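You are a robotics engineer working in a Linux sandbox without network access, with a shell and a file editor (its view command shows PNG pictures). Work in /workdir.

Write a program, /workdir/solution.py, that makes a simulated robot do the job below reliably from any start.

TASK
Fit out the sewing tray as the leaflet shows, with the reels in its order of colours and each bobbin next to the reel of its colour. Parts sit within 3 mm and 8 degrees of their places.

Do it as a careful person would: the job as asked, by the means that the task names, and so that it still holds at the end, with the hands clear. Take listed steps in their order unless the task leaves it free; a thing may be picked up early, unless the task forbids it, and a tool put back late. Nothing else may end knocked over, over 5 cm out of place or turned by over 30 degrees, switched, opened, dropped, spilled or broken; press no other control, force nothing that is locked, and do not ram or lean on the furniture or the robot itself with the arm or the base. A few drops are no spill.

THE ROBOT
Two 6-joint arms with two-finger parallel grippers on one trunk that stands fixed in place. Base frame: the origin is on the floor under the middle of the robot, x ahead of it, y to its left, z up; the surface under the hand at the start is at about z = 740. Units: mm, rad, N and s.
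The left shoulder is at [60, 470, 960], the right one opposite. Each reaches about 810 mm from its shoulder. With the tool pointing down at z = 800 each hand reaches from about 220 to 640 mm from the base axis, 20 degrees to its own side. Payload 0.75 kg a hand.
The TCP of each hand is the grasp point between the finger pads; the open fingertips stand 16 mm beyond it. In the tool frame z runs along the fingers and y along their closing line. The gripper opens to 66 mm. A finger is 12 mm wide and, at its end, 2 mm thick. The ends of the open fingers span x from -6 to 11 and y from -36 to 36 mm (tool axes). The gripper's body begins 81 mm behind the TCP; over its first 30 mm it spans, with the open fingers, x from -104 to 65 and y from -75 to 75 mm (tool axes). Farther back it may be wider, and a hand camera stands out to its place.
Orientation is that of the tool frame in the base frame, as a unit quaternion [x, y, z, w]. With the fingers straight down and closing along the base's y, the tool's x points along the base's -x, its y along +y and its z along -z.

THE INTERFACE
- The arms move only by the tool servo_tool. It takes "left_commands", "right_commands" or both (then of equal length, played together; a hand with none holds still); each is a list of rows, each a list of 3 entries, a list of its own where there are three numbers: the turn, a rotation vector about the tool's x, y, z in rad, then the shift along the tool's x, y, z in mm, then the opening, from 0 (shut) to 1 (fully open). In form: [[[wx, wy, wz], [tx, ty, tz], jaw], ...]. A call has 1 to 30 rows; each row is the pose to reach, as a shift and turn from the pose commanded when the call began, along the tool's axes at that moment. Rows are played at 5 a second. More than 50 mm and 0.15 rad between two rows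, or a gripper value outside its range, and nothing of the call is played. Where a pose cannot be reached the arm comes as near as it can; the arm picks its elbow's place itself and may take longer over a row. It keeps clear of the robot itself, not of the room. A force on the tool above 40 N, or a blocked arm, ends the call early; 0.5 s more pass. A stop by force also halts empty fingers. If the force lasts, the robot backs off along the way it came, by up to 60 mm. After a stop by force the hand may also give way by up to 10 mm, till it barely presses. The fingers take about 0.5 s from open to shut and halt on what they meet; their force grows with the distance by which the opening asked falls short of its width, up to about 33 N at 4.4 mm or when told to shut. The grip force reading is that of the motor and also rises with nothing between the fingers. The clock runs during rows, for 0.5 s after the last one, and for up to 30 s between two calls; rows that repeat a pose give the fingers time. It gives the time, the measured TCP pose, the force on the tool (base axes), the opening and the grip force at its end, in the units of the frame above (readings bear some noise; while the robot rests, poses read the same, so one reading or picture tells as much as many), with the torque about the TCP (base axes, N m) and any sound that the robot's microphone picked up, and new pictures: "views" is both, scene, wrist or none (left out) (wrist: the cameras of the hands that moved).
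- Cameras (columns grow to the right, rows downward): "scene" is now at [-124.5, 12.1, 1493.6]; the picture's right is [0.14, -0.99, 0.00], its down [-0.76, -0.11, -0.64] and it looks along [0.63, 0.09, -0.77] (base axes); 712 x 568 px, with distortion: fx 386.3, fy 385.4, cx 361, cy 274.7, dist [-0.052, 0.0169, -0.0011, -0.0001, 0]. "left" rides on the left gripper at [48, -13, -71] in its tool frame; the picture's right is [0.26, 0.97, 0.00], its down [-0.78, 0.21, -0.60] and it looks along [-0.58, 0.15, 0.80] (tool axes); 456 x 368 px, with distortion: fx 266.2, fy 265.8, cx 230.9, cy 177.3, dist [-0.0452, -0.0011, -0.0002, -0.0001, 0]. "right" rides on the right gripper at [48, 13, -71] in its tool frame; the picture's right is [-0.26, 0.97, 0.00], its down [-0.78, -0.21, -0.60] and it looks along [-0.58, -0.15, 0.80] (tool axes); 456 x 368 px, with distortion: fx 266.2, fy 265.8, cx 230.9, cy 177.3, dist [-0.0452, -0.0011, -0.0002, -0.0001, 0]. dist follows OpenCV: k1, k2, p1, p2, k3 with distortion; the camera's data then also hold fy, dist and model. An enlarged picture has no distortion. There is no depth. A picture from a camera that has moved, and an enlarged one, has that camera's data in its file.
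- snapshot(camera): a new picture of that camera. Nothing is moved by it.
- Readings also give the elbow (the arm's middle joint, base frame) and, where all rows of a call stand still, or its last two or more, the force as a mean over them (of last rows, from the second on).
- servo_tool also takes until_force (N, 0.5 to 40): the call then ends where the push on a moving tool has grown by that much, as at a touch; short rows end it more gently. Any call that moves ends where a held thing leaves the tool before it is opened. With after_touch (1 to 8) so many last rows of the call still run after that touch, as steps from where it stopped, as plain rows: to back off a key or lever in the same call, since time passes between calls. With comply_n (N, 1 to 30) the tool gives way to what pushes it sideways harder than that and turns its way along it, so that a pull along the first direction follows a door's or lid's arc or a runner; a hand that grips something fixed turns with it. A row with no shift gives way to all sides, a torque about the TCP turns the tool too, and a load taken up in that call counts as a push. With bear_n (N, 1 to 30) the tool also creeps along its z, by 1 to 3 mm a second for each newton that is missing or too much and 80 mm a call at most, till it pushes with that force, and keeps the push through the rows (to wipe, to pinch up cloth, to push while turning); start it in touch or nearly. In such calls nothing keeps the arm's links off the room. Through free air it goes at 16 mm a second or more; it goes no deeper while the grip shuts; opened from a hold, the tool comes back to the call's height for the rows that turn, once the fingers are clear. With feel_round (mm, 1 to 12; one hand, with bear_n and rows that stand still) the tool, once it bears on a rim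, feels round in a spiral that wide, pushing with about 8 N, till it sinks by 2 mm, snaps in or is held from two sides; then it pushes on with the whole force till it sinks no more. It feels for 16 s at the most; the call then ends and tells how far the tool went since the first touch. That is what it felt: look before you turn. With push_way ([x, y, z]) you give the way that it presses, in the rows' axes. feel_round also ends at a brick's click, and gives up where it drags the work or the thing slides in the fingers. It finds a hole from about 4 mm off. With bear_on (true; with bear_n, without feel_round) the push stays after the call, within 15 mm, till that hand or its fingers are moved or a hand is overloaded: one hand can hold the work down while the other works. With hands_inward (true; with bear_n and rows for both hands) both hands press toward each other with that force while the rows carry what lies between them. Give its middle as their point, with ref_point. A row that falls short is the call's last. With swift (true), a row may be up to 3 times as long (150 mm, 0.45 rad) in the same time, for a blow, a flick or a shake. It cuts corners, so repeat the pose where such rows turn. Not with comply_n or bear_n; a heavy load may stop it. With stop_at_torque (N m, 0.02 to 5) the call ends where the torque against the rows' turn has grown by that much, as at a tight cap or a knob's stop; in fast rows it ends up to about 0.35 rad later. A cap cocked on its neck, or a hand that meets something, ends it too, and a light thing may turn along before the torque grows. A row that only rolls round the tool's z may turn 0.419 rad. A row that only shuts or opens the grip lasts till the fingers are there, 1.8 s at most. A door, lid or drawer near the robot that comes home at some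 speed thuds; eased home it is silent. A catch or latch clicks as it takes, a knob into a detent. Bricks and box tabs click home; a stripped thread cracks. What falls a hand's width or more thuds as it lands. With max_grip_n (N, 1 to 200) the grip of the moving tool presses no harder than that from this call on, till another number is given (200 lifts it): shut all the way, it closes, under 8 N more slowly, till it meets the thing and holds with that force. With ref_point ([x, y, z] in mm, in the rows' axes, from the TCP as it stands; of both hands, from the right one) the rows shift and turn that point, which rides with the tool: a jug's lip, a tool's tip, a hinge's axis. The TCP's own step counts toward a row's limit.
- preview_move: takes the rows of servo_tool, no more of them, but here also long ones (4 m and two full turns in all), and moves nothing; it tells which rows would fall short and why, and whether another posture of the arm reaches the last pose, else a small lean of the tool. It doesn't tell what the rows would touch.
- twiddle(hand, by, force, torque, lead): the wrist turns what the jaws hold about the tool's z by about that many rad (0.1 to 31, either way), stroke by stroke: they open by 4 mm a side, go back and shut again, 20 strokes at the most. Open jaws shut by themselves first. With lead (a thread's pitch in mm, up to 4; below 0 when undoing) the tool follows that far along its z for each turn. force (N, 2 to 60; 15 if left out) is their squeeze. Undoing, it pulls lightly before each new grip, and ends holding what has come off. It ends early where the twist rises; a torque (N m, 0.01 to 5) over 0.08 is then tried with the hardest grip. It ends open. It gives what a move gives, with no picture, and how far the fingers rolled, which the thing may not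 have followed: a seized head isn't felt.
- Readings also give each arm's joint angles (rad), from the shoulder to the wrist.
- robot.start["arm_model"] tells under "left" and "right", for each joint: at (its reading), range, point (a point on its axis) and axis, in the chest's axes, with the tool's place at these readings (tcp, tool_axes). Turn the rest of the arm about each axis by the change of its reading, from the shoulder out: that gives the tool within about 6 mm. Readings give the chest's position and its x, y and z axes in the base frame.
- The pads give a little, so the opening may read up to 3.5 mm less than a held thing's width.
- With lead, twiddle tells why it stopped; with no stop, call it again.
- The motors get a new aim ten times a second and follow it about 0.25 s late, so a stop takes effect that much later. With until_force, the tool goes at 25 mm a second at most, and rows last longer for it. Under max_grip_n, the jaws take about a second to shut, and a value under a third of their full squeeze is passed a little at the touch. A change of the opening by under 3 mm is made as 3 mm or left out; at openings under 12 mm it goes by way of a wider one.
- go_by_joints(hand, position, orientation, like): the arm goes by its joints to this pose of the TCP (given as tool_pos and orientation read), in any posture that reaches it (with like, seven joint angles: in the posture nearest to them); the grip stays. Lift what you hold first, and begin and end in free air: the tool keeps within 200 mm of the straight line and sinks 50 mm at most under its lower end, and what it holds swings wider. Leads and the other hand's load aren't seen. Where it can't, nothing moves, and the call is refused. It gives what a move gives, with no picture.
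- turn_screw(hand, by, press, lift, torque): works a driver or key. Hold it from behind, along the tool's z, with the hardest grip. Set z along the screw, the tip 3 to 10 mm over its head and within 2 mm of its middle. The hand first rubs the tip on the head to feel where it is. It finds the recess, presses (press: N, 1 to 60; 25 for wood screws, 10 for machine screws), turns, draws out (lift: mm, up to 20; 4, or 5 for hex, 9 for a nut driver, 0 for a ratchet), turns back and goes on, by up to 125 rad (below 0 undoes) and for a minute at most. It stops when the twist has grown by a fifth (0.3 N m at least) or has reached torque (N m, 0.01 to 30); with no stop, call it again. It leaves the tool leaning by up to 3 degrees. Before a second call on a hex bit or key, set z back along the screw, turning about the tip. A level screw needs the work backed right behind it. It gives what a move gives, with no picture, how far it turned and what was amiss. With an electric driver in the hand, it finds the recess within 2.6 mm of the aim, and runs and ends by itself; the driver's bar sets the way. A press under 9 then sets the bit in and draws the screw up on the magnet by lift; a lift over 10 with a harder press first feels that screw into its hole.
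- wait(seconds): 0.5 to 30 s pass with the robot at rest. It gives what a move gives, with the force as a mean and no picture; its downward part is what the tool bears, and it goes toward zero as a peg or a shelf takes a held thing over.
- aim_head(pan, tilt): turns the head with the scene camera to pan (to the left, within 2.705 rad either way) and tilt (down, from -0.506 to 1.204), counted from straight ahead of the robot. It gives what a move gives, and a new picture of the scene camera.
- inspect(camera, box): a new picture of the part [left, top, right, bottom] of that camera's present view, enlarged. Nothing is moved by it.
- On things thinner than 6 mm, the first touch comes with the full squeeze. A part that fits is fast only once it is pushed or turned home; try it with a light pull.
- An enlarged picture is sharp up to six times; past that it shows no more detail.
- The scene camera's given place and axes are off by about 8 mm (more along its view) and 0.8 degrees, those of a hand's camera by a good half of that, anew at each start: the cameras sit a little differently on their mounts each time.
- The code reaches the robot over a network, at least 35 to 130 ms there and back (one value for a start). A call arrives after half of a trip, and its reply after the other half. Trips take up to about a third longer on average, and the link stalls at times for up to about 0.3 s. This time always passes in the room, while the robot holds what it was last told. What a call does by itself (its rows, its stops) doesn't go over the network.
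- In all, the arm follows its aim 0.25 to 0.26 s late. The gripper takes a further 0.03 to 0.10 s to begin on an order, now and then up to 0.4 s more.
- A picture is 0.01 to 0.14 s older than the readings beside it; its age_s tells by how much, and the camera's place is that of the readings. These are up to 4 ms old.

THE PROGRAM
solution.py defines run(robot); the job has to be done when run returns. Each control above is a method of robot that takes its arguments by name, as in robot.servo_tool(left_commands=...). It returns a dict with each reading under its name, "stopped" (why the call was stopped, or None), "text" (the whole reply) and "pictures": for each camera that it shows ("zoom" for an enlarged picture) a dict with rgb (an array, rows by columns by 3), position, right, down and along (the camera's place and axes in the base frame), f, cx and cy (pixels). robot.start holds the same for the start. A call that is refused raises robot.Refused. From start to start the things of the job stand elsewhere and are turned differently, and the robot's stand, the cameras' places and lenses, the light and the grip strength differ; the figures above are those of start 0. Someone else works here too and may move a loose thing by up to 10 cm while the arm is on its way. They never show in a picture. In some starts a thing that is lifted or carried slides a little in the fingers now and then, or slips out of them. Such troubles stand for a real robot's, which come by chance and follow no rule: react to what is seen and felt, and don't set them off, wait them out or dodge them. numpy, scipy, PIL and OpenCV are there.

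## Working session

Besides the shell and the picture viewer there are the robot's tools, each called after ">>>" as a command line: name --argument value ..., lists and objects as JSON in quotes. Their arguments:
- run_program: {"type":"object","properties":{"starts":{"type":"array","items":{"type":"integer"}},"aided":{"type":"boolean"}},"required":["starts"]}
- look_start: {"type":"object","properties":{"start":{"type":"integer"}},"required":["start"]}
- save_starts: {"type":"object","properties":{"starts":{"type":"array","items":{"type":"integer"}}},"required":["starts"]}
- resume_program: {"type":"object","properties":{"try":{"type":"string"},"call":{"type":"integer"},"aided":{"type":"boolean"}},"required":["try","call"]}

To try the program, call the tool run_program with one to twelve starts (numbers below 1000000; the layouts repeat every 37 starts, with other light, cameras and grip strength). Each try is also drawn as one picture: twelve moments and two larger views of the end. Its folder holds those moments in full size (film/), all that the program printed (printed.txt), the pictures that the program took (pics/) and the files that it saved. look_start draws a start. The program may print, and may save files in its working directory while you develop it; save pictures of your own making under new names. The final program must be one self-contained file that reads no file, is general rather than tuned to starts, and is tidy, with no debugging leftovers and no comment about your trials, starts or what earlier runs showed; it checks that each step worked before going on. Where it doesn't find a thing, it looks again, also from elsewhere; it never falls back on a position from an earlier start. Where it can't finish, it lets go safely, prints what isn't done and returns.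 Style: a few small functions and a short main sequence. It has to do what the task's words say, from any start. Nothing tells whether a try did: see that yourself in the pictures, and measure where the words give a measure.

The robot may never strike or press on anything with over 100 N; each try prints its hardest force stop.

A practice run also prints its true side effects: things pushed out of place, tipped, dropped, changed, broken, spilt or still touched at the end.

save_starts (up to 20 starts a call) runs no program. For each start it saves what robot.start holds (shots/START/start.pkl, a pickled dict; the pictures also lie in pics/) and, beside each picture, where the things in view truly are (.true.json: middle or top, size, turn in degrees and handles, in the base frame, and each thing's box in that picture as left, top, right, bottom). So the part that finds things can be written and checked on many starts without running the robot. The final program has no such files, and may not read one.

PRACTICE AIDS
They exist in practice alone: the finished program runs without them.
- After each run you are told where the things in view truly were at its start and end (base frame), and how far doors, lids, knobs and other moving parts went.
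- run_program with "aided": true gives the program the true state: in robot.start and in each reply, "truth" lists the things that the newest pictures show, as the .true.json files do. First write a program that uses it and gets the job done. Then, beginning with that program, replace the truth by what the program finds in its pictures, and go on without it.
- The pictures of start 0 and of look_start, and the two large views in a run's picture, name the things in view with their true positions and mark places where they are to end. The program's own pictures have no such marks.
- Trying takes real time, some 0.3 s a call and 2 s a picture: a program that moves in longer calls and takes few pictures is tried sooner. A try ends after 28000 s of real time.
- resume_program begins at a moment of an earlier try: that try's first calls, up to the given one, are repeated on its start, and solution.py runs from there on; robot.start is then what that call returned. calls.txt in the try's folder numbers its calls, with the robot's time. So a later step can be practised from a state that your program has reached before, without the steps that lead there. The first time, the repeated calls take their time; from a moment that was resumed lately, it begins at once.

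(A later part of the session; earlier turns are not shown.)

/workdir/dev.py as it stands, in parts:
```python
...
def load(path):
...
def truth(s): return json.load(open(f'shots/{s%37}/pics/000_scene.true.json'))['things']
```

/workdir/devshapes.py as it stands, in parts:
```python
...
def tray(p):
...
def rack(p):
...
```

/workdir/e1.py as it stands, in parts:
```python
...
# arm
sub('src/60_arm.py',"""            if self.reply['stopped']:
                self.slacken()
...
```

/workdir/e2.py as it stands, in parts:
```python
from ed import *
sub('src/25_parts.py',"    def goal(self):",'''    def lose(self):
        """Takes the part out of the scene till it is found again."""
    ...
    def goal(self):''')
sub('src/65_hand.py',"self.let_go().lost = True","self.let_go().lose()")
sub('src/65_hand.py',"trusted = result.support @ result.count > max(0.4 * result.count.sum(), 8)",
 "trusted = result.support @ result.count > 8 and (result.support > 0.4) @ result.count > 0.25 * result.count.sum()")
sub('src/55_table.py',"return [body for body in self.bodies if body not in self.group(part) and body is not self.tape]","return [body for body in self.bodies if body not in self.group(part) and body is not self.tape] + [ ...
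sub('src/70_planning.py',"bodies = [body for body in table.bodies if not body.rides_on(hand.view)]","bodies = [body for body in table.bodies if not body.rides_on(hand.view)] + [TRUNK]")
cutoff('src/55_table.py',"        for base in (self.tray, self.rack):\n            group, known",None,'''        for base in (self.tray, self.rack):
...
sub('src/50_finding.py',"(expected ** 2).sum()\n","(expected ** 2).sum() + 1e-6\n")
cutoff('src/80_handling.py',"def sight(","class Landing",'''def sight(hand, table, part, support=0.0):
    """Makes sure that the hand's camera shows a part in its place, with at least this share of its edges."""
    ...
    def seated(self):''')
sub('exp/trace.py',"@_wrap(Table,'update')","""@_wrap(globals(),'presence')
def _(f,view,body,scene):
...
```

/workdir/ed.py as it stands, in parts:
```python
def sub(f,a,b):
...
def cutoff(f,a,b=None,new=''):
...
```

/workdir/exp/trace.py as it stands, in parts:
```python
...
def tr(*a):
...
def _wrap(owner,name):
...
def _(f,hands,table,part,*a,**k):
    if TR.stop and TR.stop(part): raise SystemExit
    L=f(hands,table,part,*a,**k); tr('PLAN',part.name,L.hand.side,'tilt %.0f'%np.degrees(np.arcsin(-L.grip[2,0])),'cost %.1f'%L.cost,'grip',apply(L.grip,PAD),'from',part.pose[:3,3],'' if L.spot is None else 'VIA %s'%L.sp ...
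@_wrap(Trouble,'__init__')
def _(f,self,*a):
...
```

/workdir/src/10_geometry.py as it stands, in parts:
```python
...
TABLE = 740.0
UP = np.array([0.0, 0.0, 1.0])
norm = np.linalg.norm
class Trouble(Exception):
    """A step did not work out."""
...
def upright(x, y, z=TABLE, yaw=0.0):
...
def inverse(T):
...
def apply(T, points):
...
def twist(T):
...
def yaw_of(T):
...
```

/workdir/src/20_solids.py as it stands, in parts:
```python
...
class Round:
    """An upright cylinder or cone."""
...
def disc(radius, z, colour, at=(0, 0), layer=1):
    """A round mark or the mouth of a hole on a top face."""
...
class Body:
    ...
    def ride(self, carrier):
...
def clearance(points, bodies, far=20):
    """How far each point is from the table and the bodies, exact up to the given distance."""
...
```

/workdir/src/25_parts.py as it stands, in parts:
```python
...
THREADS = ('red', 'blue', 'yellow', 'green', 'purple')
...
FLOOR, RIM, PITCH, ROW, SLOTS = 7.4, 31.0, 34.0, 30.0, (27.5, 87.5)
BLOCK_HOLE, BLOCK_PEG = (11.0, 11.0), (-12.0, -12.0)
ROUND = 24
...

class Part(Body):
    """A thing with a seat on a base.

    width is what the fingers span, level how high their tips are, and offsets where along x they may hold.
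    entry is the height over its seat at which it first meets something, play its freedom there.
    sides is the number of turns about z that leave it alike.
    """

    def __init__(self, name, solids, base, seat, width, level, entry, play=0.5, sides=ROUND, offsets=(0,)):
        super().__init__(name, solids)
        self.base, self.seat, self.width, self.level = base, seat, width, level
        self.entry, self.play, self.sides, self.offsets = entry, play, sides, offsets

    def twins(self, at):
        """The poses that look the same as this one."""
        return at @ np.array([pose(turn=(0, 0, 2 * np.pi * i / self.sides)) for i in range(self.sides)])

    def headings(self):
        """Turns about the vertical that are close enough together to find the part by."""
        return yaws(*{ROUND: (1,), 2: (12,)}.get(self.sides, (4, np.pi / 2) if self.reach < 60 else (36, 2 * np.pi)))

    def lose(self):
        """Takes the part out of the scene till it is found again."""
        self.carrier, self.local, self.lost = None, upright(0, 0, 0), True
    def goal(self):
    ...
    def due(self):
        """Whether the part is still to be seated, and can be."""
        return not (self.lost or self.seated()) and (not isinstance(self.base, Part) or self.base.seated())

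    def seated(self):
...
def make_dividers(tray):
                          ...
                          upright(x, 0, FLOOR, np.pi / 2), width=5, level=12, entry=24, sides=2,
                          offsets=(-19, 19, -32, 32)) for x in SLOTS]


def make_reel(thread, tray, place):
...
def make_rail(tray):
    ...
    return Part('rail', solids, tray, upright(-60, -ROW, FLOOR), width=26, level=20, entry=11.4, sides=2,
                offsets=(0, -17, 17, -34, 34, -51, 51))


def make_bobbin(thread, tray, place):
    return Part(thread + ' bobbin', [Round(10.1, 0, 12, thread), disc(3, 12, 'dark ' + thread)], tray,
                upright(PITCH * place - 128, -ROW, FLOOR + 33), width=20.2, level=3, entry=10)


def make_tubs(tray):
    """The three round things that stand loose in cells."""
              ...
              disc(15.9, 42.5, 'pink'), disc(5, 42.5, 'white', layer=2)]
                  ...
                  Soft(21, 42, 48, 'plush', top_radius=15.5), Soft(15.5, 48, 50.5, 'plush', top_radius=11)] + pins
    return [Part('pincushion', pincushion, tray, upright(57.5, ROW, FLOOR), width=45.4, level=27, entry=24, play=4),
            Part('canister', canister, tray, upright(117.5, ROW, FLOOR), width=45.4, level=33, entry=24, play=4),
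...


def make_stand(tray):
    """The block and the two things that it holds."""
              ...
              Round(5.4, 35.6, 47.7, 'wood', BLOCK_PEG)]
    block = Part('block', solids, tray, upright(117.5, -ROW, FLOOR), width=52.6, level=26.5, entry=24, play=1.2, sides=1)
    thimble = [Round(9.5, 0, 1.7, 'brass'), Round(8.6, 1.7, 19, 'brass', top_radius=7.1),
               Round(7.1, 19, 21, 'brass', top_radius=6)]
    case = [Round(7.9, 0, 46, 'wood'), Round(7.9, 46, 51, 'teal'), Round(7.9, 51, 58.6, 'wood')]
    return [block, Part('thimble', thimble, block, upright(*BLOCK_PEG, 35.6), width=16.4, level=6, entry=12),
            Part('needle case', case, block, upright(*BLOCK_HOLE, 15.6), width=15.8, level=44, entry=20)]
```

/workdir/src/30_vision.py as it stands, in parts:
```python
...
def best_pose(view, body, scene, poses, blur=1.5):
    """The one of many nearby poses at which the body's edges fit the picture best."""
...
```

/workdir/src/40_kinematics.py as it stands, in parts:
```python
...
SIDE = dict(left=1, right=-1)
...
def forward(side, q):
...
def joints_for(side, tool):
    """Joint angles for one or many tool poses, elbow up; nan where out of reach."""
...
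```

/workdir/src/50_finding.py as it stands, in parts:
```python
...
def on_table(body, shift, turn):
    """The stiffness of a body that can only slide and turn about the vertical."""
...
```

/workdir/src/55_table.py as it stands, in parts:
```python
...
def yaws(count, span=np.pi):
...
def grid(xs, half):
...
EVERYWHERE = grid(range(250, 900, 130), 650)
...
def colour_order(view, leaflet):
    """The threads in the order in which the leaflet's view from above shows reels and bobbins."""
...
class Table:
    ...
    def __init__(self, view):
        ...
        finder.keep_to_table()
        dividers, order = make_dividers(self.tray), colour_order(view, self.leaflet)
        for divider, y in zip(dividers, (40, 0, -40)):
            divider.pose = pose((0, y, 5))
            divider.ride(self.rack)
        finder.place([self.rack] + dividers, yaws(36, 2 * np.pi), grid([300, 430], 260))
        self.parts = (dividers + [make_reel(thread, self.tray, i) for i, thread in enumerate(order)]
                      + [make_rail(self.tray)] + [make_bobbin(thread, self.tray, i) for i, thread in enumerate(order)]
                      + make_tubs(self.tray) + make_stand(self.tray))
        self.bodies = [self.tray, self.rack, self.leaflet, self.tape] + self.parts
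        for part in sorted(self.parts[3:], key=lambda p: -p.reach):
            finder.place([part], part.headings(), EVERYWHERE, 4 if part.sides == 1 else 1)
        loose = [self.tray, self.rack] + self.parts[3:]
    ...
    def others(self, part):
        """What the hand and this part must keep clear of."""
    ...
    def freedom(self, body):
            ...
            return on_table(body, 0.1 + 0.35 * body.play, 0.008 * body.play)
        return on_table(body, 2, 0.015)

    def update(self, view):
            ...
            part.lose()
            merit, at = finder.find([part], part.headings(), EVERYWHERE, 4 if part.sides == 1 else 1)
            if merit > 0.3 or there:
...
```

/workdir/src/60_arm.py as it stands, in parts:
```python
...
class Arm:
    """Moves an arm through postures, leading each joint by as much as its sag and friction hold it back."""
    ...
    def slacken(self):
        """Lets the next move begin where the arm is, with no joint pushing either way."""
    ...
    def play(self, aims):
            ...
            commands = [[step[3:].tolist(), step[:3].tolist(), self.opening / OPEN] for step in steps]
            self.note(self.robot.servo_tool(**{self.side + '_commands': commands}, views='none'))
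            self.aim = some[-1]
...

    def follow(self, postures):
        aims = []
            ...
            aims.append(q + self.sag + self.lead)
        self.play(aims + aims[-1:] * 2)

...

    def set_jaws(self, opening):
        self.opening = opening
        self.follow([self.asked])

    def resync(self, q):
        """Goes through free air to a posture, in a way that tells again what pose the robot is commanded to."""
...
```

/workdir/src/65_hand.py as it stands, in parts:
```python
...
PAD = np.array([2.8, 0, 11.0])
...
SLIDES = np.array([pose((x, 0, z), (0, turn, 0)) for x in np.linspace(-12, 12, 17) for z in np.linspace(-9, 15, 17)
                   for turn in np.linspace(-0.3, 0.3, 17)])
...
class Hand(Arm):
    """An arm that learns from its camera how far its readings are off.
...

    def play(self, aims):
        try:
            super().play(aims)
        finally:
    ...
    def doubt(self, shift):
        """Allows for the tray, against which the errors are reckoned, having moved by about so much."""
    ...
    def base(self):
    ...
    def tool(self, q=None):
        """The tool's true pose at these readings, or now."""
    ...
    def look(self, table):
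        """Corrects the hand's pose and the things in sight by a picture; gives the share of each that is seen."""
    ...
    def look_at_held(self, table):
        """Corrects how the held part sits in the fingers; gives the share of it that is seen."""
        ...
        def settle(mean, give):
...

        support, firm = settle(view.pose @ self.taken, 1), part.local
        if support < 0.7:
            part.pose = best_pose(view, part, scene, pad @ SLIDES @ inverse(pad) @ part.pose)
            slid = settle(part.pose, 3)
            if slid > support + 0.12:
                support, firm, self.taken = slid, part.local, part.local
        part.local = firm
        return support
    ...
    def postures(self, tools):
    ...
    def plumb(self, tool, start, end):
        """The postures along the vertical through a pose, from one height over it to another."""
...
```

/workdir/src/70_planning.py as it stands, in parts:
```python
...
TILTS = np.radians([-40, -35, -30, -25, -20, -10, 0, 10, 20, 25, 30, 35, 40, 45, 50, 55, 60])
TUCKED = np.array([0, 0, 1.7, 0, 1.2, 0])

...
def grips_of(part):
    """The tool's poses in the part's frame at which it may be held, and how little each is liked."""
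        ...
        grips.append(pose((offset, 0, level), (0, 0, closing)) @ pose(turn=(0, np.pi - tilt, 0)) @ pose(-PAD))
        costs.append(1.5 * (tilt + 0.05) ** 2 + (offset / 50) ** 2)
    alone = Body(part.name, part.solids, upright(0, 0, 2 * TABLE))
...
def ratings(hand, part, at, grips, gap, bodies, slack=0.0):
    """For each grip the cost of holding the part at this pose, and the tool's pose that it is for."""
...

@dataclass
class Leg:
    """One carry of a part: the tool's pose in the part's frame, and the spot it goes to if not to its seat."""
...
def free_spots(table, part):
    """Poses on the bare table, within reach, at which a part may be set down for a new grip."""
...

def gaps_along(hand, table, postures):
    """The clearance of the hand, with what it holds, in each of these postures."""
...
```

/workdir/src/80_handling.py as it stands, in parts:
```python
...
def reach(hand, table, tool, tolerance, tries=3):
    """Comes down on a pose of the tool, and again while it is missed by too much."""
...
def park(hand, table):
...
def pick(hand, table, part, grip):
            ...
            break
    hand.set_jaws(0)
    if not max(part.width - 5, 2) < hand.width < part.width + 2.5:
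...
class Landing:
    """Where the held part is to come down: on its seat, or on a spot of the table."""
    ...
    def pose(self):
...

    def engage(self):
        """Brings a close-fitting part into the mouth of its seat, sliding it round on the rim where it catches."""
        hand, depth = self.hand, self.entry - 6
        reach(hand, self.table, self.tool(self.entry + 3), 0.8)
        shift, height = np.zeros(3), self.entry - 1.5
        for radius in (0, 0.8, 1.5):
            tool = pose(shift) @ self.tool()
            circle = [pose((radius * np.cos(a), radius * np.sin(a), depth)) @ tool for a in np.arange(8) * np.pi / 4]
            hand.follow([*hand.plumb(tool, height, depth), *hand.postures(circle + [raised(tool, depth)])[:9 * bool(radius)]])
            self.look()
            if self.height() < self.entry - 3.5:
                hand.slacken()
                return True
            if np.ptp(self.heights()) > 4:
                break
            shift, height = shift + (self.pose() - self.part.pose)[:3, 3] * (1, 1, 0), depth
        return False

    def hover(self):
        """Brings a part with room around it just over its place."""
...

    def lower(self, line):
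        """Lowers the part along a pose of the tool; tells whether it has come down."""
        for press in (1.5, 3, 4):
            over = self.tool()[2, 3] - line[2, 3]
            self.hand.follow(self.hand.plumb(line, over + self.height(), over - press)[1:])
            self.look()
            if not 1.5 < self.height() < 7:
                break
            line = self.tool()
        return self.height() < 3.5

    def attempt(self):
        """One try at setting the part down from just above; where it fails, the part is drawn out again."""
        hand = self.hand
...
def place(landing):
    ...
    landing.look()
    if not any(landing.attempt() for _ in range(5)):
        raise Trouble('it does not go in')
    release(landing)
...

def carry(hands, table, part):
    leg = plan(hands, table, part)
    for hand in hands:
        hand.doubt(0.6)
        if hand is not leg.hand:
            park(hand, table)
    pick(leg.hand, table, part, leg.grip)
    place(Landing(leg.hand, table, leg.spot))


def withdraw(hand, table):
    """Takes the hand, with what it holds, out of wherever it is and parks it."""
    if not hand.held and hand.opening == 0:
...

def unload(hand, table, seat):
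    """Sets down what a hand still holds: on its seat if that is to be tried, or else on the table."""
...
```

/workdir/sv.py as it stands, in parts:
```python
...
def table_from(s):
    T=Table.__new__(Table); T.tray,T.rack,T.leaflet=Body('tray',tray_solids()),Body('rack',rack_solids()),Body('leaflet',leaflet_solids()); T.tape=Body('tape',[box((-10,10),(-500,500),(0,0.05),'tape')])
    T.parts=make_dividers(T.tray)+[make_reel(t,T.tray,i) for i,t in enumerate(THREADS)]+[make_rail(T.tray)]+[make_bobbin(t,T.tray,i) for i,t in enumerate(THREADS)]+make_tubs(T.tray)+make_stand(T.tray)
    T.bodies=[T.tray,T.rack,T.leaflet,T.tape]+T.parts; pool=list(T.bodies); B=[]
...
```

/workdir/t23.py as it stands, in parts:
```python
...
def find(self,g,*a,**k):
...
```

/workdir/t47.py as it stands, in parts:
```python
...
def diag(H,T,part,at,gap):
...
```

View /workdir/v/a.png

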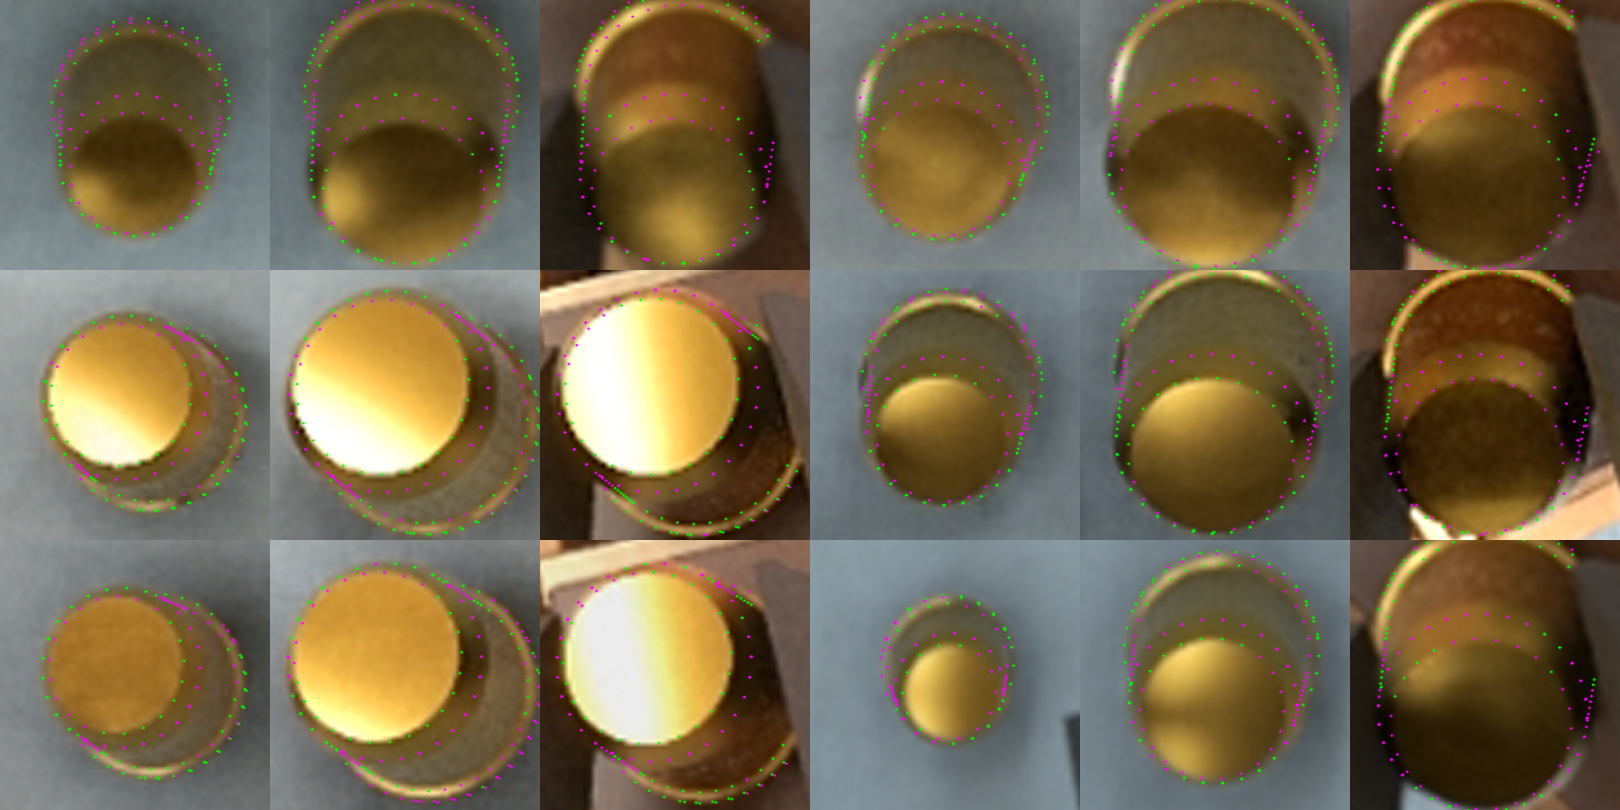

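```bash
cd /workdir && export OMP_NUM_THREADS=1 && python3 - <<'E'
from ed import *
# ---- parts
cutoff('src/25_parts.py','class Part(Body):','    def twins(self',new='''class Part(Body):
    """A thing with a seat on a base, which can be taken after some other parts are seated.

    width is what the fingers span, level how high their tips are, and offsets where along x they may hold.
    entry is the height over its seat at which it first meets something, play its freedom there.
    sides is the number of turns about z that leave it alike, turns how many are tried to find it.
    """

    def __init__(self, name, solids, base, seat, width, level, entry, play=0.5, sides=ROUND, offsets=(0,),
                 after=(), turns=1, squeeze=200):
        super().__init__(name, solids)
        self.base, self.seat, self.width, self.level = base, seat, width, level
        self.entry, self.play, self.sides, self.offsets = entry, play, sides, offsets
        self.after, self.turns, self.squeeze, self.long = after, turns, squeeze, self.reach > 60

''')
sub('src/25_parts.py',"(4, np.pi / 2) if self.reach < 60 else (36, 2 * np.pi)","(36, 2 * np.pi) if self.long else (4, np.pi / 2)")
sub('src/25_parts.py',"return not (self.lost or self.seated()) and (not isinstance(self.base, Part) or self.base.seated())","return not (self.lost or self.seated()) and all(part.seated() for part in self.after)")
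sub('src/25_parts.py',"offsets=(-19, 19, -32, 32)) for x in SLOTS]","offsets=(-19, 19, -32, 32), after=[long]) for x in SLOTS]")
sub('src/25_parts.py',"offsets=(0, -17, 17, -34, 34, -51, 51))","offsets=(0, -17, 17, -34, 34, -51, 51, -68, 68))")
sub('src/25_parts.py','''def make_bobbin(thread, tray, place):
    return Part(thread + ' bobbin', [Round(10.1, 0, 12, thread), disc(3, 12, 'dark ' + thread)], tray,
                upright(PITCH * place - 128, -ROW, FLOOR + 33), width=20.2, level=3, entry=10)''','''def make_bobbin(thread, rail, place):
    return Part(thread + ' bobbin', [Round(10.1, 0, 12, thread), disc(3, 12, 'dark ' + thread)], rail.base,
                upright(PITCH * place - 128, -ROW, FLOOR + 33), width=20.2, level=3, entry=10, after=[rail])''')
sub('src/25_parts.py','def make_tubs(tray):','def make_tubs(tray, dividers):')
cutoff('src/25_parts.py',"    return [Part('pincushion'",'def make_stand',new='''    loose = dict(entry=24, play=4, after=dividers)
    return [Part('pincushion', pincushion, tray, upright(57.5, ROW, FLOOR), width=46, level=27, turns=5, **loose),
            Part('canister', canister, tray, upright(117.5, ROW, FLOOR), width=45.4, level=33, **loose),
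            Part('ribbon', ribbon, tray, upright(57.5, -ROW, FLOOR), width=45, level=29, squeeze=12, **loose)]


''')
sub('src/25_parts.py','def make_stand(tray):','def make_stand(tray, dividers):')
sub('src/25_parts.py',"width=52.6, level=26.5, entry=24, play=1.2, sides=1)","width=52.6, level=26.5, entry=24, play=1.2,\n                 sides=1, after=dividers, turns=4)")
cutoff('src/25_parts.py',"    return [block, Part('thimble'",new='''    return [block, Part('thimble', thimble, block, upright(*BLOCK_PEG, 35.6), width=16.4, level=6, entry=12, after=[block]),
            Part('needle case', case, block, upright(*BLOCK_HOLE, 15.6), width=15.8, level=44, entry=20, after=[block])]


def make_parts(tray, order):
    """All parts in the order of the leaflet's steps, for this order of the threads."""
    dividers, rail = make_dividers(tray), make_rail(tray)
    return (dividers + [make_reel(thread, tray, i) for i, thread in enumerate(order)]
            + [rail] + [make_bobbin(thread, rail, i) for i, thread in enumerate(order)]
            + make_tubs(tray, dividers) + make_stand(tray, dividers))
''')
# ---- table
sub('src/55_table.py',"""        dividers, order = make_dividers(self.tray), colour_order(view, self.leaflet)
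        for divider, y in zip(dividers, (40, 0, -40)):""","""        self.parts = make_parts(self.tray, colour_order(view, self.leaflet))
        for divider, y in zip(self.parts, (40, 0, -40)):""")
sub('src/55_table.py',"""        finder.place([self.rack] + dividers, yaws(36, 2 * np.pi), grid([300, 430], 260))
        self.parts = (dividers + [make_reel(thread, self.tray, i) for i, thread in enumerate(order)]
                      + [make_rail(self.tray)] + [make_bobbin(thread, self.tray, i) for i, thread in enumerate(order)]
                      + make_tubs(self.tray) + make_stand(self.tray))
""","""        finder.place([self.rack] + self.parts[:3], yaws(36, 2 * np.pi), grid([300, 430], 260))
""")
sub('src/55_table.py',"finder.place([part], part.headings(), EVERYWHERE, 4 if part.sides == 1 else 1)","finder.place([part], part.headings(), EVERYWHERE, part.turns)")
sub('src/55_table.py',"finder.find([part], part.headings(), EVERYWHERE, 4 if part.sides == 1 else 1)","finder.find([part], part.headings(), EVERYWHERE, part.turns)")
sub('src/55_table.py',"return on_table(body, 2, 0.015)","return on_table(body, 2, 1.5 / body.reach)")
for f in ('lk.py','sv.py'):
    sub(f,"T.parts=make_dividers(T.tray)+[make_reel(t,T.tray,i) for i,t in enumerate(THREADS)]+[make_rail(T.tray)]+[make_bobbin(t,T.tray,i) for i,t in enumerate(THREADS)]+make_tubs(T.tray)+make_stand(T.tray)","T.parts=make_parts(T.tray,THREADS)")
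# ---- arm
sub('src/60_arm.py',"    def play(self, aims):\n        rows","    def play(self, aims, **options):\n        rows")
sub('src/60_arm.py',"commands}, views='none'))","commands}, views='none', **options))")
sub('src/60_arm.py',"    def follow(self, postures):","    def follow(self, postures, **options):")
sub('src/60_arm.py',"self.play(aims + aims[-1:] * 2)","self.play(aims + aims[-1:] * 2, **options)")
sub('src/60_arm.py',"""    def set_jaws(self, opening):
        self.opening = opening
        self.follow([self.asked])""","""    def set_jaws(self, opening, squeeze=200):
        self.opening = opening
        self.follow([self.asked] * (1 if squeeze > 30 else 5), max_grip_n=squeeze)""")
sub('src/65_hand.py',"""    def play(self, aims):
        try:
            super().play(aims)""","""    def play(self, aims, **options):
        try:
            super().play(aims, **options)""")
sub('src/65_hand.py',"""        support, firm = settle(view.pose @ self.taken, 1), part.local
        if support < 0.7:
            part.pose = best_pose(view, part, scene, pad @ SLIDES @ inverse(pad) @ part.pose)
            slid = settle(part.pose, 3)
            if slid > support + 0.12:
""","""        support, firm = settle(view.pose @ self.taken, 1), part.local
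        if support < 0.75:
            part.pose = best_pose(view, part, scene, pad @ SLIDES @ inverse(pad) @ part.pose)
            slid = settle(part.pose, 3)
            slide = to_pad @ twist(inverse(firm) @ part.local)
            if slid > support + min(0.08 + 0.025 * norm(slide[:3]) + 0.5 * norm(slide[3:]), 0.3):
""")
sub('src/80_handling.py',"hand.set_jaws(0)","hand.set_jaws(0, part.squeeze)")
# ---- planner
cutoff('src/70_planning.py','@dataclass\nclass Leg:','def gaps_along',new='''def free_spots(table, part, anchors):
    """Poses on the bare table, near some anchors, at which a part may be set down for a new grip."""
    spots = np.array(list(itertools.product(range(290, 680, 30), range(-450, 451, 30), [TABLE + 10])), float)
    outline = part.low + (part.high - part.low) * np.array(list(itertools.product(np.linspace(0, 1, 9), (0, 1), [0])))
    headings = yaws(1) if part.sides == ROUND else yaws(12 // part.sides, 2 * np.pi / part.sides)
    bodies, found = table.others(part), []
    openness = 0.2 * clearance(spots + 50 * UP, bodies, 60)
    for heading in headings:
        room = clearance(spots[:, None] + apply(heading, outline) + 10 * UP, bodies).min(1)
        merits = [room + openness - 0.05 * norm(spots[:, :2] - anchor, axis=1) for anchor in anchors]
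        found += [upright(*spots[i, :2]) @ heading for i in np.unique(np.argmax(merits, 1)) if room[i] > 14]
    return found


def plan(hands, table, part):
    """The next leg on a part's way: a hand, the tool's pose in the part's frame, and a spot if not the seat."""
    (grips, dislike), bodies = grips_of(part), table.others(part)

    def rated(at, gap):
        costs, tools = zip(*(ratings(hand, part, at, grips, gap, bodies) for hand in hands))
        return np.array(costs) + dislike / 2, np.array(tools)

    (start, tools), end = rated(part.pose, 4.5), rated(part.goal(), 2)[0]
    spots, stops, togo, bother = [], [], np.array([end]), 4.5 if part.long else 1.5
    for enough, anchors in ((3.5 + bother, NEAR_SPOTS), (9 + bother, FAR_SPOTS)):
        if (start + togo).min() > enough and np.isfinite(start.min() + end.min()):
            spots += free_spots(table, part, anchors)
            stops += [rated(spot, 4.5)[0] for spot in spots[len(stops):]]
            for _ in range(3):
                togo = np.array([end] + [stop + bother + (stop + togo.min(0)).min() for stop in stops])
    costs = start + togo
    if np.isinf(costs.min()):
        raise Trouble('no grip reaches it')
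    s, h, g = np.unravel_index(costs.argmin(), costs.shape)
    return hands[h], inverse(part.pose) @ tools[h, g], spots[s - 1] if s else None


''')
sub('src/70_planning.py',"TUCKED =","NEAR_SPOTS = [(330, y) for y in (-170, 0, 170)]\nFAR_SPOTS = [(330, -330), (330, 330)] + [(x, y) for x in (460, 590) for y in (-390, -260, -130, 0, 130, 260, 390)]\nTUCKED =")
sub('src/70_planning.py',"costs.append(1.5 * (tilt + 0.05) ** 2 + (offset / 50) ** 2)","costs.append(1.5 * (tilt + 0.05) ** 2 + (offset / 50) ** 2)")
# ---- handling
cutoff('src/80_handling.py','    def engage(self):','    def hover(self):',new='''    def engage(self):
        """Brings a close-fitting part into the mouth of its seat, rubbing it about on the rim where it may catch."""
        hand, depth = self.hand, self.entry - 6
        reach(hand, self.table, self.tool(self.entry + 3), 0.8)
        shift, height = np.zeros(3), self.entry - 1
        for sweep in ((1.8, 0.8), (2.6, 1.3)) if self.part.width < 10 else ((0, 0), (0.9, 0.9), (1.7, 1.7)):
            share = np.linspace(0, 1, 23 if any(sweep) else 2)[:, None]
            rub = np.c_[sweep * np.sin(share * (4, 6) * np.pi), height + share ** 1.5 * (depth - height)]
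            hand.follow(hand.postures([pose(shift) @ self.pose() @ pose(step) @ hand.grip() for step in rub]))
            self.look()
            if self.height() < self.entry - 3.5:
                hand.slacken()
                return True
            shift, height = shift + (self.pose() - self.part.pose)[:3, 3] * (1, 1, 0), depth
        return False

''')
cutoff('src/80_handling.py','    def lower(self, line):','    def attempt(self):',new='''    def lower(self, line):
        """Lowers the part along a pose of the tool; tells whether it has come down."""
        enough = 3.5 if self.part.long else 5.5
        for press in (1.5, 3, 4):
            over, before = self.tool()[2, 3] - line[2, 3], self.height()
            self.hand.follow(self.hand.plumb(line, over + before, over - press)[1:])
            self.look()
            if not 1.5 < self.height() < 7 or before - 0.7 < self.height() < enough:
                break
            line = self.tool()
        return self.height() < enough

''')
sub('src/80_handling.py',"for _ in range(5)):\n        raise Trouble('it does not go in')","for _ in range(2 if part.long else 4)):\n        raise Trouble('it does not go in')")
cutoff('src/80_handling.py','def carry(hands','def withdraw',new='''def carry(hands, table, part):
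    """Takes a part one leg further on its way to its seat."""
    chosen, grip, spot = plan(hands, table, part)
    for hand in hands:
        hand.doubt(0.6)
        if hand is not chosen:
            park(hand, table)
    pick(chosen, table, part, grip)
    place(Landing(chosen, table, spot))


''')
cutoff('src/80_handling.py','def unload(',new='''def unload(hand, table):
    """Sets down on the table what a hand still holds."""
    hand.look_at_held(table)
    landings = [Landing(hand, table, spot) for spot in free_spots(table, hand.held, NEAR_SPOTS + FAR_SPOTS)]
    place(min(landings, key=lambda landing: landing.cost))
''')
cutoff('exp/trace.py',"    L=f(hands,table,part","@_wrap(Trouble",new="""    t0=time.time(); L=f(hands,table,part,*a,**k); tr('PLAN',part.name,L[0].side,'tilt %.0f'%np.degrees(np.arctan2(-L[1][2,0],-L[1][2,2])),'cost %.1f'%(time.time()-t0),'grip',apply(L[1],PAD),'from',part.pose[:3,3],'' if L[2] is None else 'VIA %s'%L[2][:2,3]); return L
""")
E
cat t23.py; cat > t24.py <<'E'
from core import *
import sys,core
class R: pass
def mk(s):
    r=R(); r.start=pickle.load(open(f'shots/{s}/start.pkl','rb')); return [Hand(r,h) for h in SIDE]
def table(s):
    W=pickle.load(open('v/tables.pkl','rb'))
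    if s in W: return W[s]
    T=W[0]; tr=truth(s); tp=lambda t,z=0: upright(*t['centre'][:2],740+z,np.radians(t['yaw']))
    T.tray.pose=tp(tr[0]); T.rack.pose=tp(tr[3]); T.parts[8].pose=tp(tr[4]); T.leaflet.pose=upright(max(tr[0]['centre'][0]+150,700),0)@pose(turn=(0,.51,0))
    for p,t in zip(T.parts[3:8],[t for t in tr if 'reel' in t['name']]): p.pose=tp(t)
    for p,t in zip(T.parts[9:14],[t for t in tr if 'wound' in t['name']]): p.pose=tp(t)
    for i,p in enumerate(T.parts[14:]): p.pose=upright(300+90*(i%3),-450-90*(i//3))
    return T
for s in map(int,sys.argv[1:]):
    H=mk(s); T=table(s); o=[]; t0=time.time(); n=0
    for p in T.parts:
        for k in range(4):
            try: hand,grip,spot=plan(H,T,p)
            except Trouble as e: o.append(p.name+' FAIL'); break
            tilt=np.degrees(np.arcsin(-grip[2,0])); n+=1
            if tilt>52 or spot is not None and (p.long or k) or abs(apply(grip,PAD)[0])>60: o.append(f'{p.name[:3]}{p.name.split()[-1][0]}:{hand.side[0]}{tilt:+.0f}/{apply(grip,PAD)[0]:.0f}'+('' if spot is None else '@'))
            if spot is None: break
            p.ride(None); p.pose=spot
        p.ride(None); p.pose=p.goal(); p.ride(p.base)
    print(s,n,'%ds'%(time.time()-t0),' '.join(o),flush=True)
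E
```

```text
from core import *
from multiprocessing import Pool
_place=Finder.place; _find=Finder.find; o=[]
def find(self,g,*a,**k):
    r=_find(self,g,*a,**k); o.append(f'{r[0]:.2f}'[1:]); return r
Finder.find=find
def one(s):
    v=View(survey(s)); t0=time.time(); o.clear()
    W=Table(v); T=truth(s); e=[np.round(b.centre()[:2]-t['centre'][:2]) for b,t in ((W.tray,T[0]),(W.parts[0],T[1]),(W.parts[8],T[4]))]
    print(s,' '.join(o),int(time.time()-t0),*e,''.join(p.name[0] for p in W.parts[3:8]),flush=True)
    return W
if __name__=='__main__':
    with Pool(2) as p: R=p.map(one,range(12))
    pickle.dump(R,open('v/tables.pkl','wb')); print([p.name for p in sorted(R[0].parts[3:],key=lambda p:-p.reach)])
```

```bash
cd /workdir && export OMP_NUM_THREADS=1 && sed -i "s/pickle.dump(R,open/pickle.dump(dict(enumerate(R)),open/" t23.py && python3 t23.py | cut -c1-140 && (python3 t24.py $(seq 0 2 36) > v/o1.txt & python3 t24.py $(seq 1 2 35) > v/o2.txt; wait); sort -n v/o1.txt v/o2.txt
```

```text
2 .76 .94 .90 .76 .94 .85 .82 .91 .92 .86 .81 .66 .86 .83 .80 .97 .96 .97 .96 .97 7 [-2. -4.] [-1. -3.] [-1. -3.] rbygp
0 .80 .95 .87 .74 .96 .84 .82 .88 .93 .90 .81 .64 .87 .87 .89 .97 .95 .97 .96 .95 8 [ 0. 10.] [0. 7.] [-9.  6.] rbygp
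3 .73 .94 .90 .76 .98 .89 .80 .88 .91 .88 .78 .69 .88 .86 .83 .97 .96 .97 .97 .95 8 [-2. -0.] [-1. -2.] [-4. -2.] rbygp
1 .77 .94 .90 .85 .92 .89 .79 .88 .89 .91 .84 .67 .89 .84 .80 .97 .97 .95 .97 .96 8 [-1. -8.] [-1. -8.] [-3. -8.] rbygp
4 .61 .94 .87 .67 .87 .86 .81 .90 .93 .87 .79 .69 .85 .83 .82 .97 .96 .85 .96 .97 8 [ 7. -5.] [ 7. -4.] [ 6. -4.] rbygp
6 .46 .82 .80 .76 .95 .87 .81 .89 .92 .86 .80 .67 .85 .84 .86 .97 .97 .83 .97 .96 8 [-2.  3.] [-1.  1.] [-5. -0.] rbygp
5 .42 .96 .89 .81 .90 .88 .55 .92 .95 .90 .81 .68 .89 .87 .83 .95 .94 .94 .96 .94 8 [-2. -2.] [-1. -1.] [-1.  0.] rbygp
7 .90 .80 .86 .77 .86 .89 .84 .90 .94 .91 .82 .67 .89 .86 .83 .97 .95 .94 .95 .96 8 [-0. -5.] [-0. -4.] [ 2. -4.] rbygp
8 .66 .95 .84 .94 .98 .88 .85 .89 .91 .90 .82 .65 .85 .85 .76 .97 .97 .95 .97 .96 8 [-1. -5.] [-2. -5.] [-2. -4.] rbygp
10 .65 .96 .89 .77 .96 .87 .82 .92 .88 .91 .76 .66 .89 .87 .78 .97 .96 .95 .96 .95 8 [ -0. -11.] [  1. -10.] [ 3. -9.] rbygp
9 .74 .95 .81 .68 .92 .90 .81 .87 .93 .91 .82 .70 .81 .85 .82 .97 .94 .94 .96 .97 9 [-1. -4.] [-1. -2.] [ 1. -2.] rbygp
11 .54 .95 .88 .71 .91 .82 .79 .88 .87 .87 .77 .60 .85 .83 .78 .96 .94 .92 .93 .94 8 [-7.  8.] [-8.  7.] [-10.   7.] rbygp
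['rail', 'block', 'pincushion', 'canister', 'ribbon', 'needle case', 'red reel', 'blue reel', 'yellow reel', 'green reel', 'purple reel', 't
0 20 1s 
1 20 1s 
2 24 2s 
3 23 2s long divider FAIL
4 20 1s 
5 20 1s 
6 22 1s blue reel FAIL
7 20 1s 
8 23 2s 
9 21 1s 
10 21 1s 
11 27 5s lond:r-10/-0@ yelr:l+55/0 rair:l+0/-0@
12 24 2s rair:l-40/-68
13 20 1s 
14 26 4s grer:l+55/0 rair:l+0/0@
15 20 1s 
16 25 2s yelb:l+55/-0
17 20 1s 
18 20 1s 
19 20 1s 
20 20 1s 
21 22 1s lond:l-40/-75
22 22 2s 
23 25 2s 
24 20 1s 
25 20 1s 
26 22 1s 
27 24 3s lond:l-10/-0@
28 22 1s 
29 20 1s 
30 21 2s 
31 22 2s 
32 20 1s 
33 19 1s rail FAIL
34 20 1s 
35 20 1s 
36 28 4s purr:l+55/-0
```

```bash
cd /workdir && export OMP_NUM_THREADS=1 && cat > t50.py <<'E'
from core import *
import sys; a=sys.argv[1:]; sys.argv=sys.argv[:1]
from t24 import mk,table
from t47 import diag
for s,i in zip(a[::2],a[1::2]):
    s,i=int(s),int(i); H=mk(s); T=table(s)
    for p in T.parts[:i]: p.ride(None); p.pose=p.goal(); p.ride(p.base)
    p=T.parts[i]; print(s,p.name,p.pose[:2,3],round(np.degrees(yaw_of(p.pose))),'->',p.goal()[:2,3],round(np.degrees(yaw_of(p.goal()))))
    grips,_=grips_of(p)
    for nm,at,gap in (('from',p.pose,4.5),('to',p.goal(),2)):
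        ok=[[('%.0f/%.0f'%(np.degrees(np.arcsin(-g[2,0])),apply(g,PAD)[0])) for g,c in zip(grips,ratings(h,p,at,grips,gap,T.others(p))[0]) if np.isfinite(c)] for h in H]
        print(' ',nm,[sorted(set(o))[:14] for o in ok])
        if not any(ok): diag(H,T,p,at,gap)
E
python3 t50.py 3 0 6 4 33 8
```

```text
3 long divider [442.53  13.48] -80 -> [598.46 -62.42] -85
  from [['-10/-25', '-10/-50', '-10/-75', '-10/0', '-20/-25', '-20/-50', '-20/-75', '-20/0', '-20/50', '-20/70', '-25/-25', '-25/-50', '-25/-75', '-25/0'], ['-10/0', '-10/50', '-10/70', '-20/-25', '-20/0', '-20/50', '-20/70', '-25/-25', '-25/-50', '-25/0', '-25/50', '-25/70', '-30/-25', '-30/-50']]
  to [[], []]
   left room -0.11 gap 4.2 tilt 60 off -75 [-0.49  1.32  0.6  -1.17  0.91  1.62] [-0.49  1.15  0.69 -1.12  0.94  1.53] blue reel
   left room -0.11 gap 4.0 tilt 55 off -75 [-0.51  1.32  0.54 -1.02  0.93  1.49] [-0.51  1.16  0.61 -0.97  0.98  1.4 ] blue reel
   left room -0.14 gap 3.9 tilt 50 off -75 [-0.52  1.35  0.43 -0.87  0.98  1.33] [-0.52  1.2   0.49 -0.82  1.04  1.25] blue reel
   right room -0.01 gap 11.0 tilt 40 off 70 [ 0.35  1.22  0.62  0.73  1.19 -1.54] [ 0.35  1.1   0.61  0.7   1.29 -1.45] tray
   right room -0.01 gap 8.2 tilt 45 off 70 [ 0.33  1.22  0.66  0.83  1.18 -1.62] [ 0.33  1.09  0.67  0.8   1.26 -1.53] tray
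   right room -0.01 gap 5.8 tilt -35 off 70 [0.37 1.22 0.58 0.63 1.22 1.67] [0.37 1.12 0.55 0.6  1.33 1.76] block
6 blue reel [682.83 151.02] 0 -> [624.35  43.34] -95
  from [['-30/0', '-35/0', '-40/0', '30/0', '35/0', '40/0', '45/0', '50/0', '55/0', '60/0'], []]
  to [[], []]
   left room 0.02 gap 0.4 tilt 40 off 0 [-0.54  1.19  0.62 -0.52  0.8   0.85] [-0.54  1.09  0.57 -0.46  0.93  0.76] red reel
   left room 0.05 gap 0.1 tilt 50 off 0 [-0.8   1.16  0.78  0.9   0.7  -1.28] [-0.8   1.03  0.78  0.8   0.78 -1.14] red reel
   left room 0.02 gap -0.0 tilt 45 off 0 [-0.78  1.19  0.66  0.71  0.78 -1.09] [-0.78  1.07  0.64  0.63  0.88 -0.98] red reel
   right room -0.06 gap 3.8 tilt 55 off 0 [ 0.75  1.27  0.59 -0.11  0.33  0.13] [ 0.75  1.13  0.62 -0.08  0.43  0.1 ] tray
   right room -0.07 gap -2.7 tilt 60 off 0 [ 0.67  1.28  0.62  0.9   0.33 -1.03] [ 0.67  1.13  0.68  0.72  0.4  -0.83] long divider
   right room -0.10 gap -2.5 tilt 60 off 0 [ 0.75  1.24  0.71 -0.25  0.15  0.27] [ 0.75  1.09  0.76 -0.15  0.25  0.17] tray
33 rail [245. 270.] 90 -> [493.05 172.51] -91
  from [[], []]
   left room 0.35 gap -8.3 tilt 0 off 68 [-0.96  0.33  2.21  0.    0.6  -2.53] [-0.96  0.11  2.15  0.    0.87 -2.53] trunk
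   left room 0.36 gap -8.3 tilt 0 off 68 [-0.97  0.34  2.19 -0.    0.61  0.6 ] [-0.97  0.13  2.14 -0.    0.88  0.6 ] trunk
   left room 0.23 gap -8.3 tilt 0 off 17 [-0.77  0.2   2.45  0.    0.48 -2.34] [-0.77 -0.07  2.39  0.    0.82 -2.34] trunk
   right room -0.07 gap -31.0 tilt 50 off -17 [ 1.25  1.28  0.57  0.52  0.5  -0.67] [ 1.25  1.13  0.6   0.43  0.61 -0.57] trunk
   right room 0.03 gap -31.0 tilt 50 off -34 [ 1.24  1.18  0.79  0.66  0.41 -0.84] [ 1.24  1.02  0.81  0.52  0.52 -0.67] trunk
   right room 0.10 gap -31.0 tilt 50 off -51 [ 1.23  1.1   0.95  0.82  0.35 -1.  ] [ 1.23  0.94  0.97  0.61  0.46 -0.78] trunk
  to [['-10/-17', '-10/-34', '-10/-51', '-10/-68', '-10/0', '-10/17', '-10/34', '-10/51', '-10/68', '-20/-17', '-20/-34', '-20/-51', '-20/-68', '-20/0'], []]
```

```bash
cd /workdir && cat > exp/e6.py <<'E'
def run(robot):
    arm=Arm(robot,'left'); out=open('o.txt','w')
    home=pose((350,270,950),(0,np.pi,0)); arm.resync(joints_for('left',home)); at=forward('left',arm.aim)
    def ok(T):
        s=twist(inverse(at)@T); r=robot.preview_move(left_commands=[[s[3:].tolist(),s[:3].tolist(),0.5]])
        return r['text']
    print(ok(pose((200,270,760),(0,np.pi,0))),file=out); good=ok(pose((350,270,800),(0,np.pi,0))); print(good,file=out)
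    for y in (270,100,470):
      for roll,tilt in ((0,0),(np.pi/2,0),(2.6,0),(0,0.5)):
        row=[]
        for z in (750,775,800,825,850,880):
            lo,hi=120,380
            for _ in range(7):
                x=(lo+hi)/2; T=pose((x,y,z))@pose(turn=(0,np.pi-tilt,0))@pose(turn=(0,0,roll))
                t=ok(T)
                if t[:25]==good[:25]: hi=x
                else: lo=x; why=t
            row.append(round(hi))
        print(y,round(roll,1),tilt,row,why[:200].replace('\n',' '),file=out,flush=True)
E
cat build.sh; ./build.sh exp/e6.py
```

```text
#!/bin/bash
# usage: build.sh [extra files appended after src/*.py]
cd /workdir
python3 - "$@" <<'PY'
import glob,sys
parts=[open(f).read().strip('\n') for f in sorted(glob.glob('src/[0-9]*.py'))+sys.argv[1:]]
open('solution.py','w').write('\n\n\n'.join(parts)+'\n')
PY
python3 -c "import ast;ast.parse(open('/workdir/solution.py').read())" && wc -l solution.py
1724 solution.py
```

>>> run_program --starts '[0]'

```text
start 0: the program ran to its end; ended at 51 s after 507 calls; force stops 0; side effects: none; picture: runs/018_start0/film.png
truly, at the start (base frame, mm): sewing tray middle [480.0, 100.0, 761.0], turned -91.0 degrees; long divider middle [364.0, 67.0, 757.0], turned -84.0 degrees; short divider middle [284.0, 59.0, 757.0], turned -84.0 degrees; short divider middle [324.0, 63.0, 757.0], turned -84.0 degrees; bobbin rail middle [346.0, 525.0, 761.0], turned -167.0 degrees; cotton reel middle [410.0, 390.0, 761.0], turned 17.0 degrees; wound bobbin middle [308.0, 262.0, 746.0], turned 93.0 degrees; cotton reel middle [620.0, 275.0, 761.0], turned -129.0 degrees; wound bobbin middle [587.0, 490.0, 746.0], turned -151.0 degrees; cotton reel middle [538.0, 439.0, 761.0], turned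 149.0 degrees; wound bobbin middle [555.0, 307.0, 746.0], turned -76.0 degrees; cotton reel middle [616.0, 222.0, 761.0], turned -99.0 degrees; wound bobbin middle [376.0, 294.0, 746.0], turned 25.0 degrees; cotton reel middle [520.0, 359.0, 761.0], turned 148.0 degrees; wound bobbin middle [269.0, 333.0, 746.0], turned 115.0 degrees; pincushion middle [300.0, -249.0, 765.0], turned 45.0 degrees
truly, at the end (base frame, mm): sewing tray middle [480.0, 100.0, 761.0], turned -91.0 degrees; long divider middle [364.0, 67.0, 757.0], turned -84.0 degrees; short divider middle [284.0, 59.0, 757.0], turned -84.0 degrees; short divider middle [324.0, 63.0, 757.0], turned -84.0 degrees; bobbin rail middle [346.0, 525.0, 761.0], turned -167.0 degrees; cotton reel middle [410.0, 390.0, 761.0], turned 17.0 degrees; wound bobbin middle [308.0, 262.0, 746.0], turned 93.0 degrees; cotton reel middle [620.0, 275.0, 761.0], turned -129.0 degrees; wound bobbin middle [587.0, 490.0, 746.0], turned -151.0 degrees; cotton reel middle [538.0, 439.0, 761.0], turned 149.0 degrees; wound bobbin middle [555.0, 307.0, 746.0], turned -76.0 degrees; cotton reel middle [616.0, 222.0, 761.0], turned -99.0 degrees; wound bobbin middle [376.0, 294.0, 746.0], turned 25.0 degrees; cotton reel middle [520.0, 359.0, 761.0], turned 148.0 degrees; wound bobbin middle [269.0, 333.0, 746.0], turned 115.0 degrees; pincushion middle [300.0, -249.0, 765.0], turned 45.0 degrees
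```

```bash
cd /workdir && cut -c1-330 runs/018_start0/o.txt
```

```text
left hand would fall short: row 1 (row 1: the arm would meet the robot's body; short by 11.0 mm and 0.0 rad; no clear posture reaches the last pose from here; it does with the tool turned by [-0.192, 0.192, 0.0] rad about the base axes)
every row is in reach
270 0 0 [242, 205, 195, 189, 185, 122] left hand would fall short: row 1 (row 1: the arm would meet the robot's body; short by 5.0 mm and 0.0 rad; no clear posture reaches the last pose from here; it does with the tool turned by [0.0, -0.5
270 1.6 0 [252, 238, 234, 222, 211, 122] left hand would fall short: row 1 (row 1: the arm would meet the robot's body; short by 4.0 mm and 0.035 rad; no clear posture reaches the last pose from here; it does with the tool turned by [0.0, 0.
270 2.6 0 [234, 232, 224, 209, 197, 122] left hand would fall short: row 1 (row 1: the arm would meet the robot's body; short by 4.0 mm and 0.052 rad; no clear posture reaches the last pose from here; it does with the tool turned by [0.227, 
270 0 0.5 [274, 274, 250, 199, 179, 122] left hand would fall short: row 1 (row 1: the arm would meet the robot's body; short by 4.0 mm and 0.0 rad; no clear posture reaches the last pose from here; it does with the tool turned by [0.0, -0.5
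100 0 0 [242, 205, 195, 189, 185, 122] left hand would fall short: row 1 (row 1: the arm would meet the robot's body; short by 5.0 mm and 0.0 rad; no clear posture reaches the last pose from here; it does with the tool turned by [0.0, -0.5
100 1.6 0 [254, 238, 234, 222, 211, 122] left hand would fall short: row 1 (row 1: the arm would meet the robot's body; short by 6.0 mm and 0.035 rad; no clear posture reaches the last pose from here; it does with the tool turned by [0.0, 0.
100 2.6 0 [234, 232, 226, 211, 199, 122] left hand would fall short: row 1 (row 1: the arm would meet the robot's body; short by 3.0 mm and 0.035 rad; no clear posture reaches the last pose from here; it does with the tool turned by [0.227, 
100 0 0.5 [274, 274, 258, 199, 179, 122] left hand would fall short: row 1 (row 1: the arm would meet the robot's body; short by 4.0 mm and 0.0 rad; no clear posture reaches the last pose from here; it does with the tool turned by [0.0, -0.2
470 0 0 [244, 234, 228, 211, 189, 181] left hand would fall short: row 1 (row 1: the arm would meet the robot's body; short by 3.0 mm and 0.0 rad; no clear posture reaches the last pose from here)
470 1.6 0 [254, 244, 242, 232, 222, 207] left hand would fall short: row 1 (row 1: the arm would meet the robot's body; short by 5.0 mm and 0.035 rad; no clear posture reaches the last pose from here; it does with the tool turned by [0.0, 0.
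470 2.6 0 [272, 264, 250, 224, 213, 197] left hand would fall short: row 1 (row 1: the arm would meet the robot's body; short by 7.0 mm and 0.07 rad; no clear posture reaches the last pose from here; it does with the tool turned by [0.227, 0
470 0 0.5 [380, 380, 380, 323, 254, 222] left hand would fall short: row 1 (row 1: the arm would meet the robot's body; short by 4.0 mm and 0.0 rad; no clear posture reaches the last pose from here; it does with the tool turned by [-0.157, 0
```

```bash
cd /workdir && grep -h "UPDATE" runs/017_start*/trace.txt | grep -o -E "[a-z]+:p-?[0-9.]+" | python3 -c "
import sys,collections,numpy as np
d=collections.defaultdict(list)
for l in sys.stdin:
    k,v=l.strip().split(':p'); d[k].append(float(v))
for k,v in d.items(): print(k,len(v),np.percentile(v,[0,10,50,90]).round(2),end='; ')
"; echo; grep -A2 "UPDATE" runs/017_start6/trace.txt | tail -4 | cut -c1-300
```

```text
lond 81 [0.07 0.12 0.31 0.56]; shod 123 [-0.11  0.03  0.3   0.6 ]; rair 37 [0.31 0.32 0.39 0.42]; pinp 32 [-0.93  0.39  0.68  0.8 ]; canc 30 [0.3  0.48 0.56 0.64]; ribr 21 [0.27 0.3  0.61 0.67]; redr 73 [0.43 0.46 0.52 0.58]; blur 66 [0.35 0.35 0.36 0.41]; yelr 69 [0.44 0.45 0.52 0.64]; grer 68 [-0.98  0.41  0.44  0.45]; purr 66 [0.39 0.4  0.43 0.45]; redb 40 [-0.38  0.62  0.66  0.74]; blub 41 [-0.87  0.57  0.6   0.67]; yelb 41 [-0.57  0.61  0.69  0.76]; greb 40 [-0.65  0.56  0.6   0.65]; purb 39 [-0.97  0.58  0.61  0.66]; blob 16 [0.56 0.65 0.77 0.81]; neec 9 [0.11 0.14 0.32 0.53]; thit 10 [0.62 0.64 0.66 0.72]; 
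[914 1681s]   look 336 r corr -0.6 0.5 0.7 | 1 -1 0 racr:0.96
--
[989 1802s] UPDATE lond:p0.10 rair:p0.35 shod:p0.06 blob:p0.76 pinp:p0.61 canc:p0.53 ribr:p0.61 neec:p0.38 redr:p0.46 blur:0.78 yelr:p0.45 grer:p0.39 purr:p0.40 thit:p0.65 redb:p0.63 blub:p0.59 yelb:p0.64 greb:p0.57 purb:p0.59
[989 1802s] END
```

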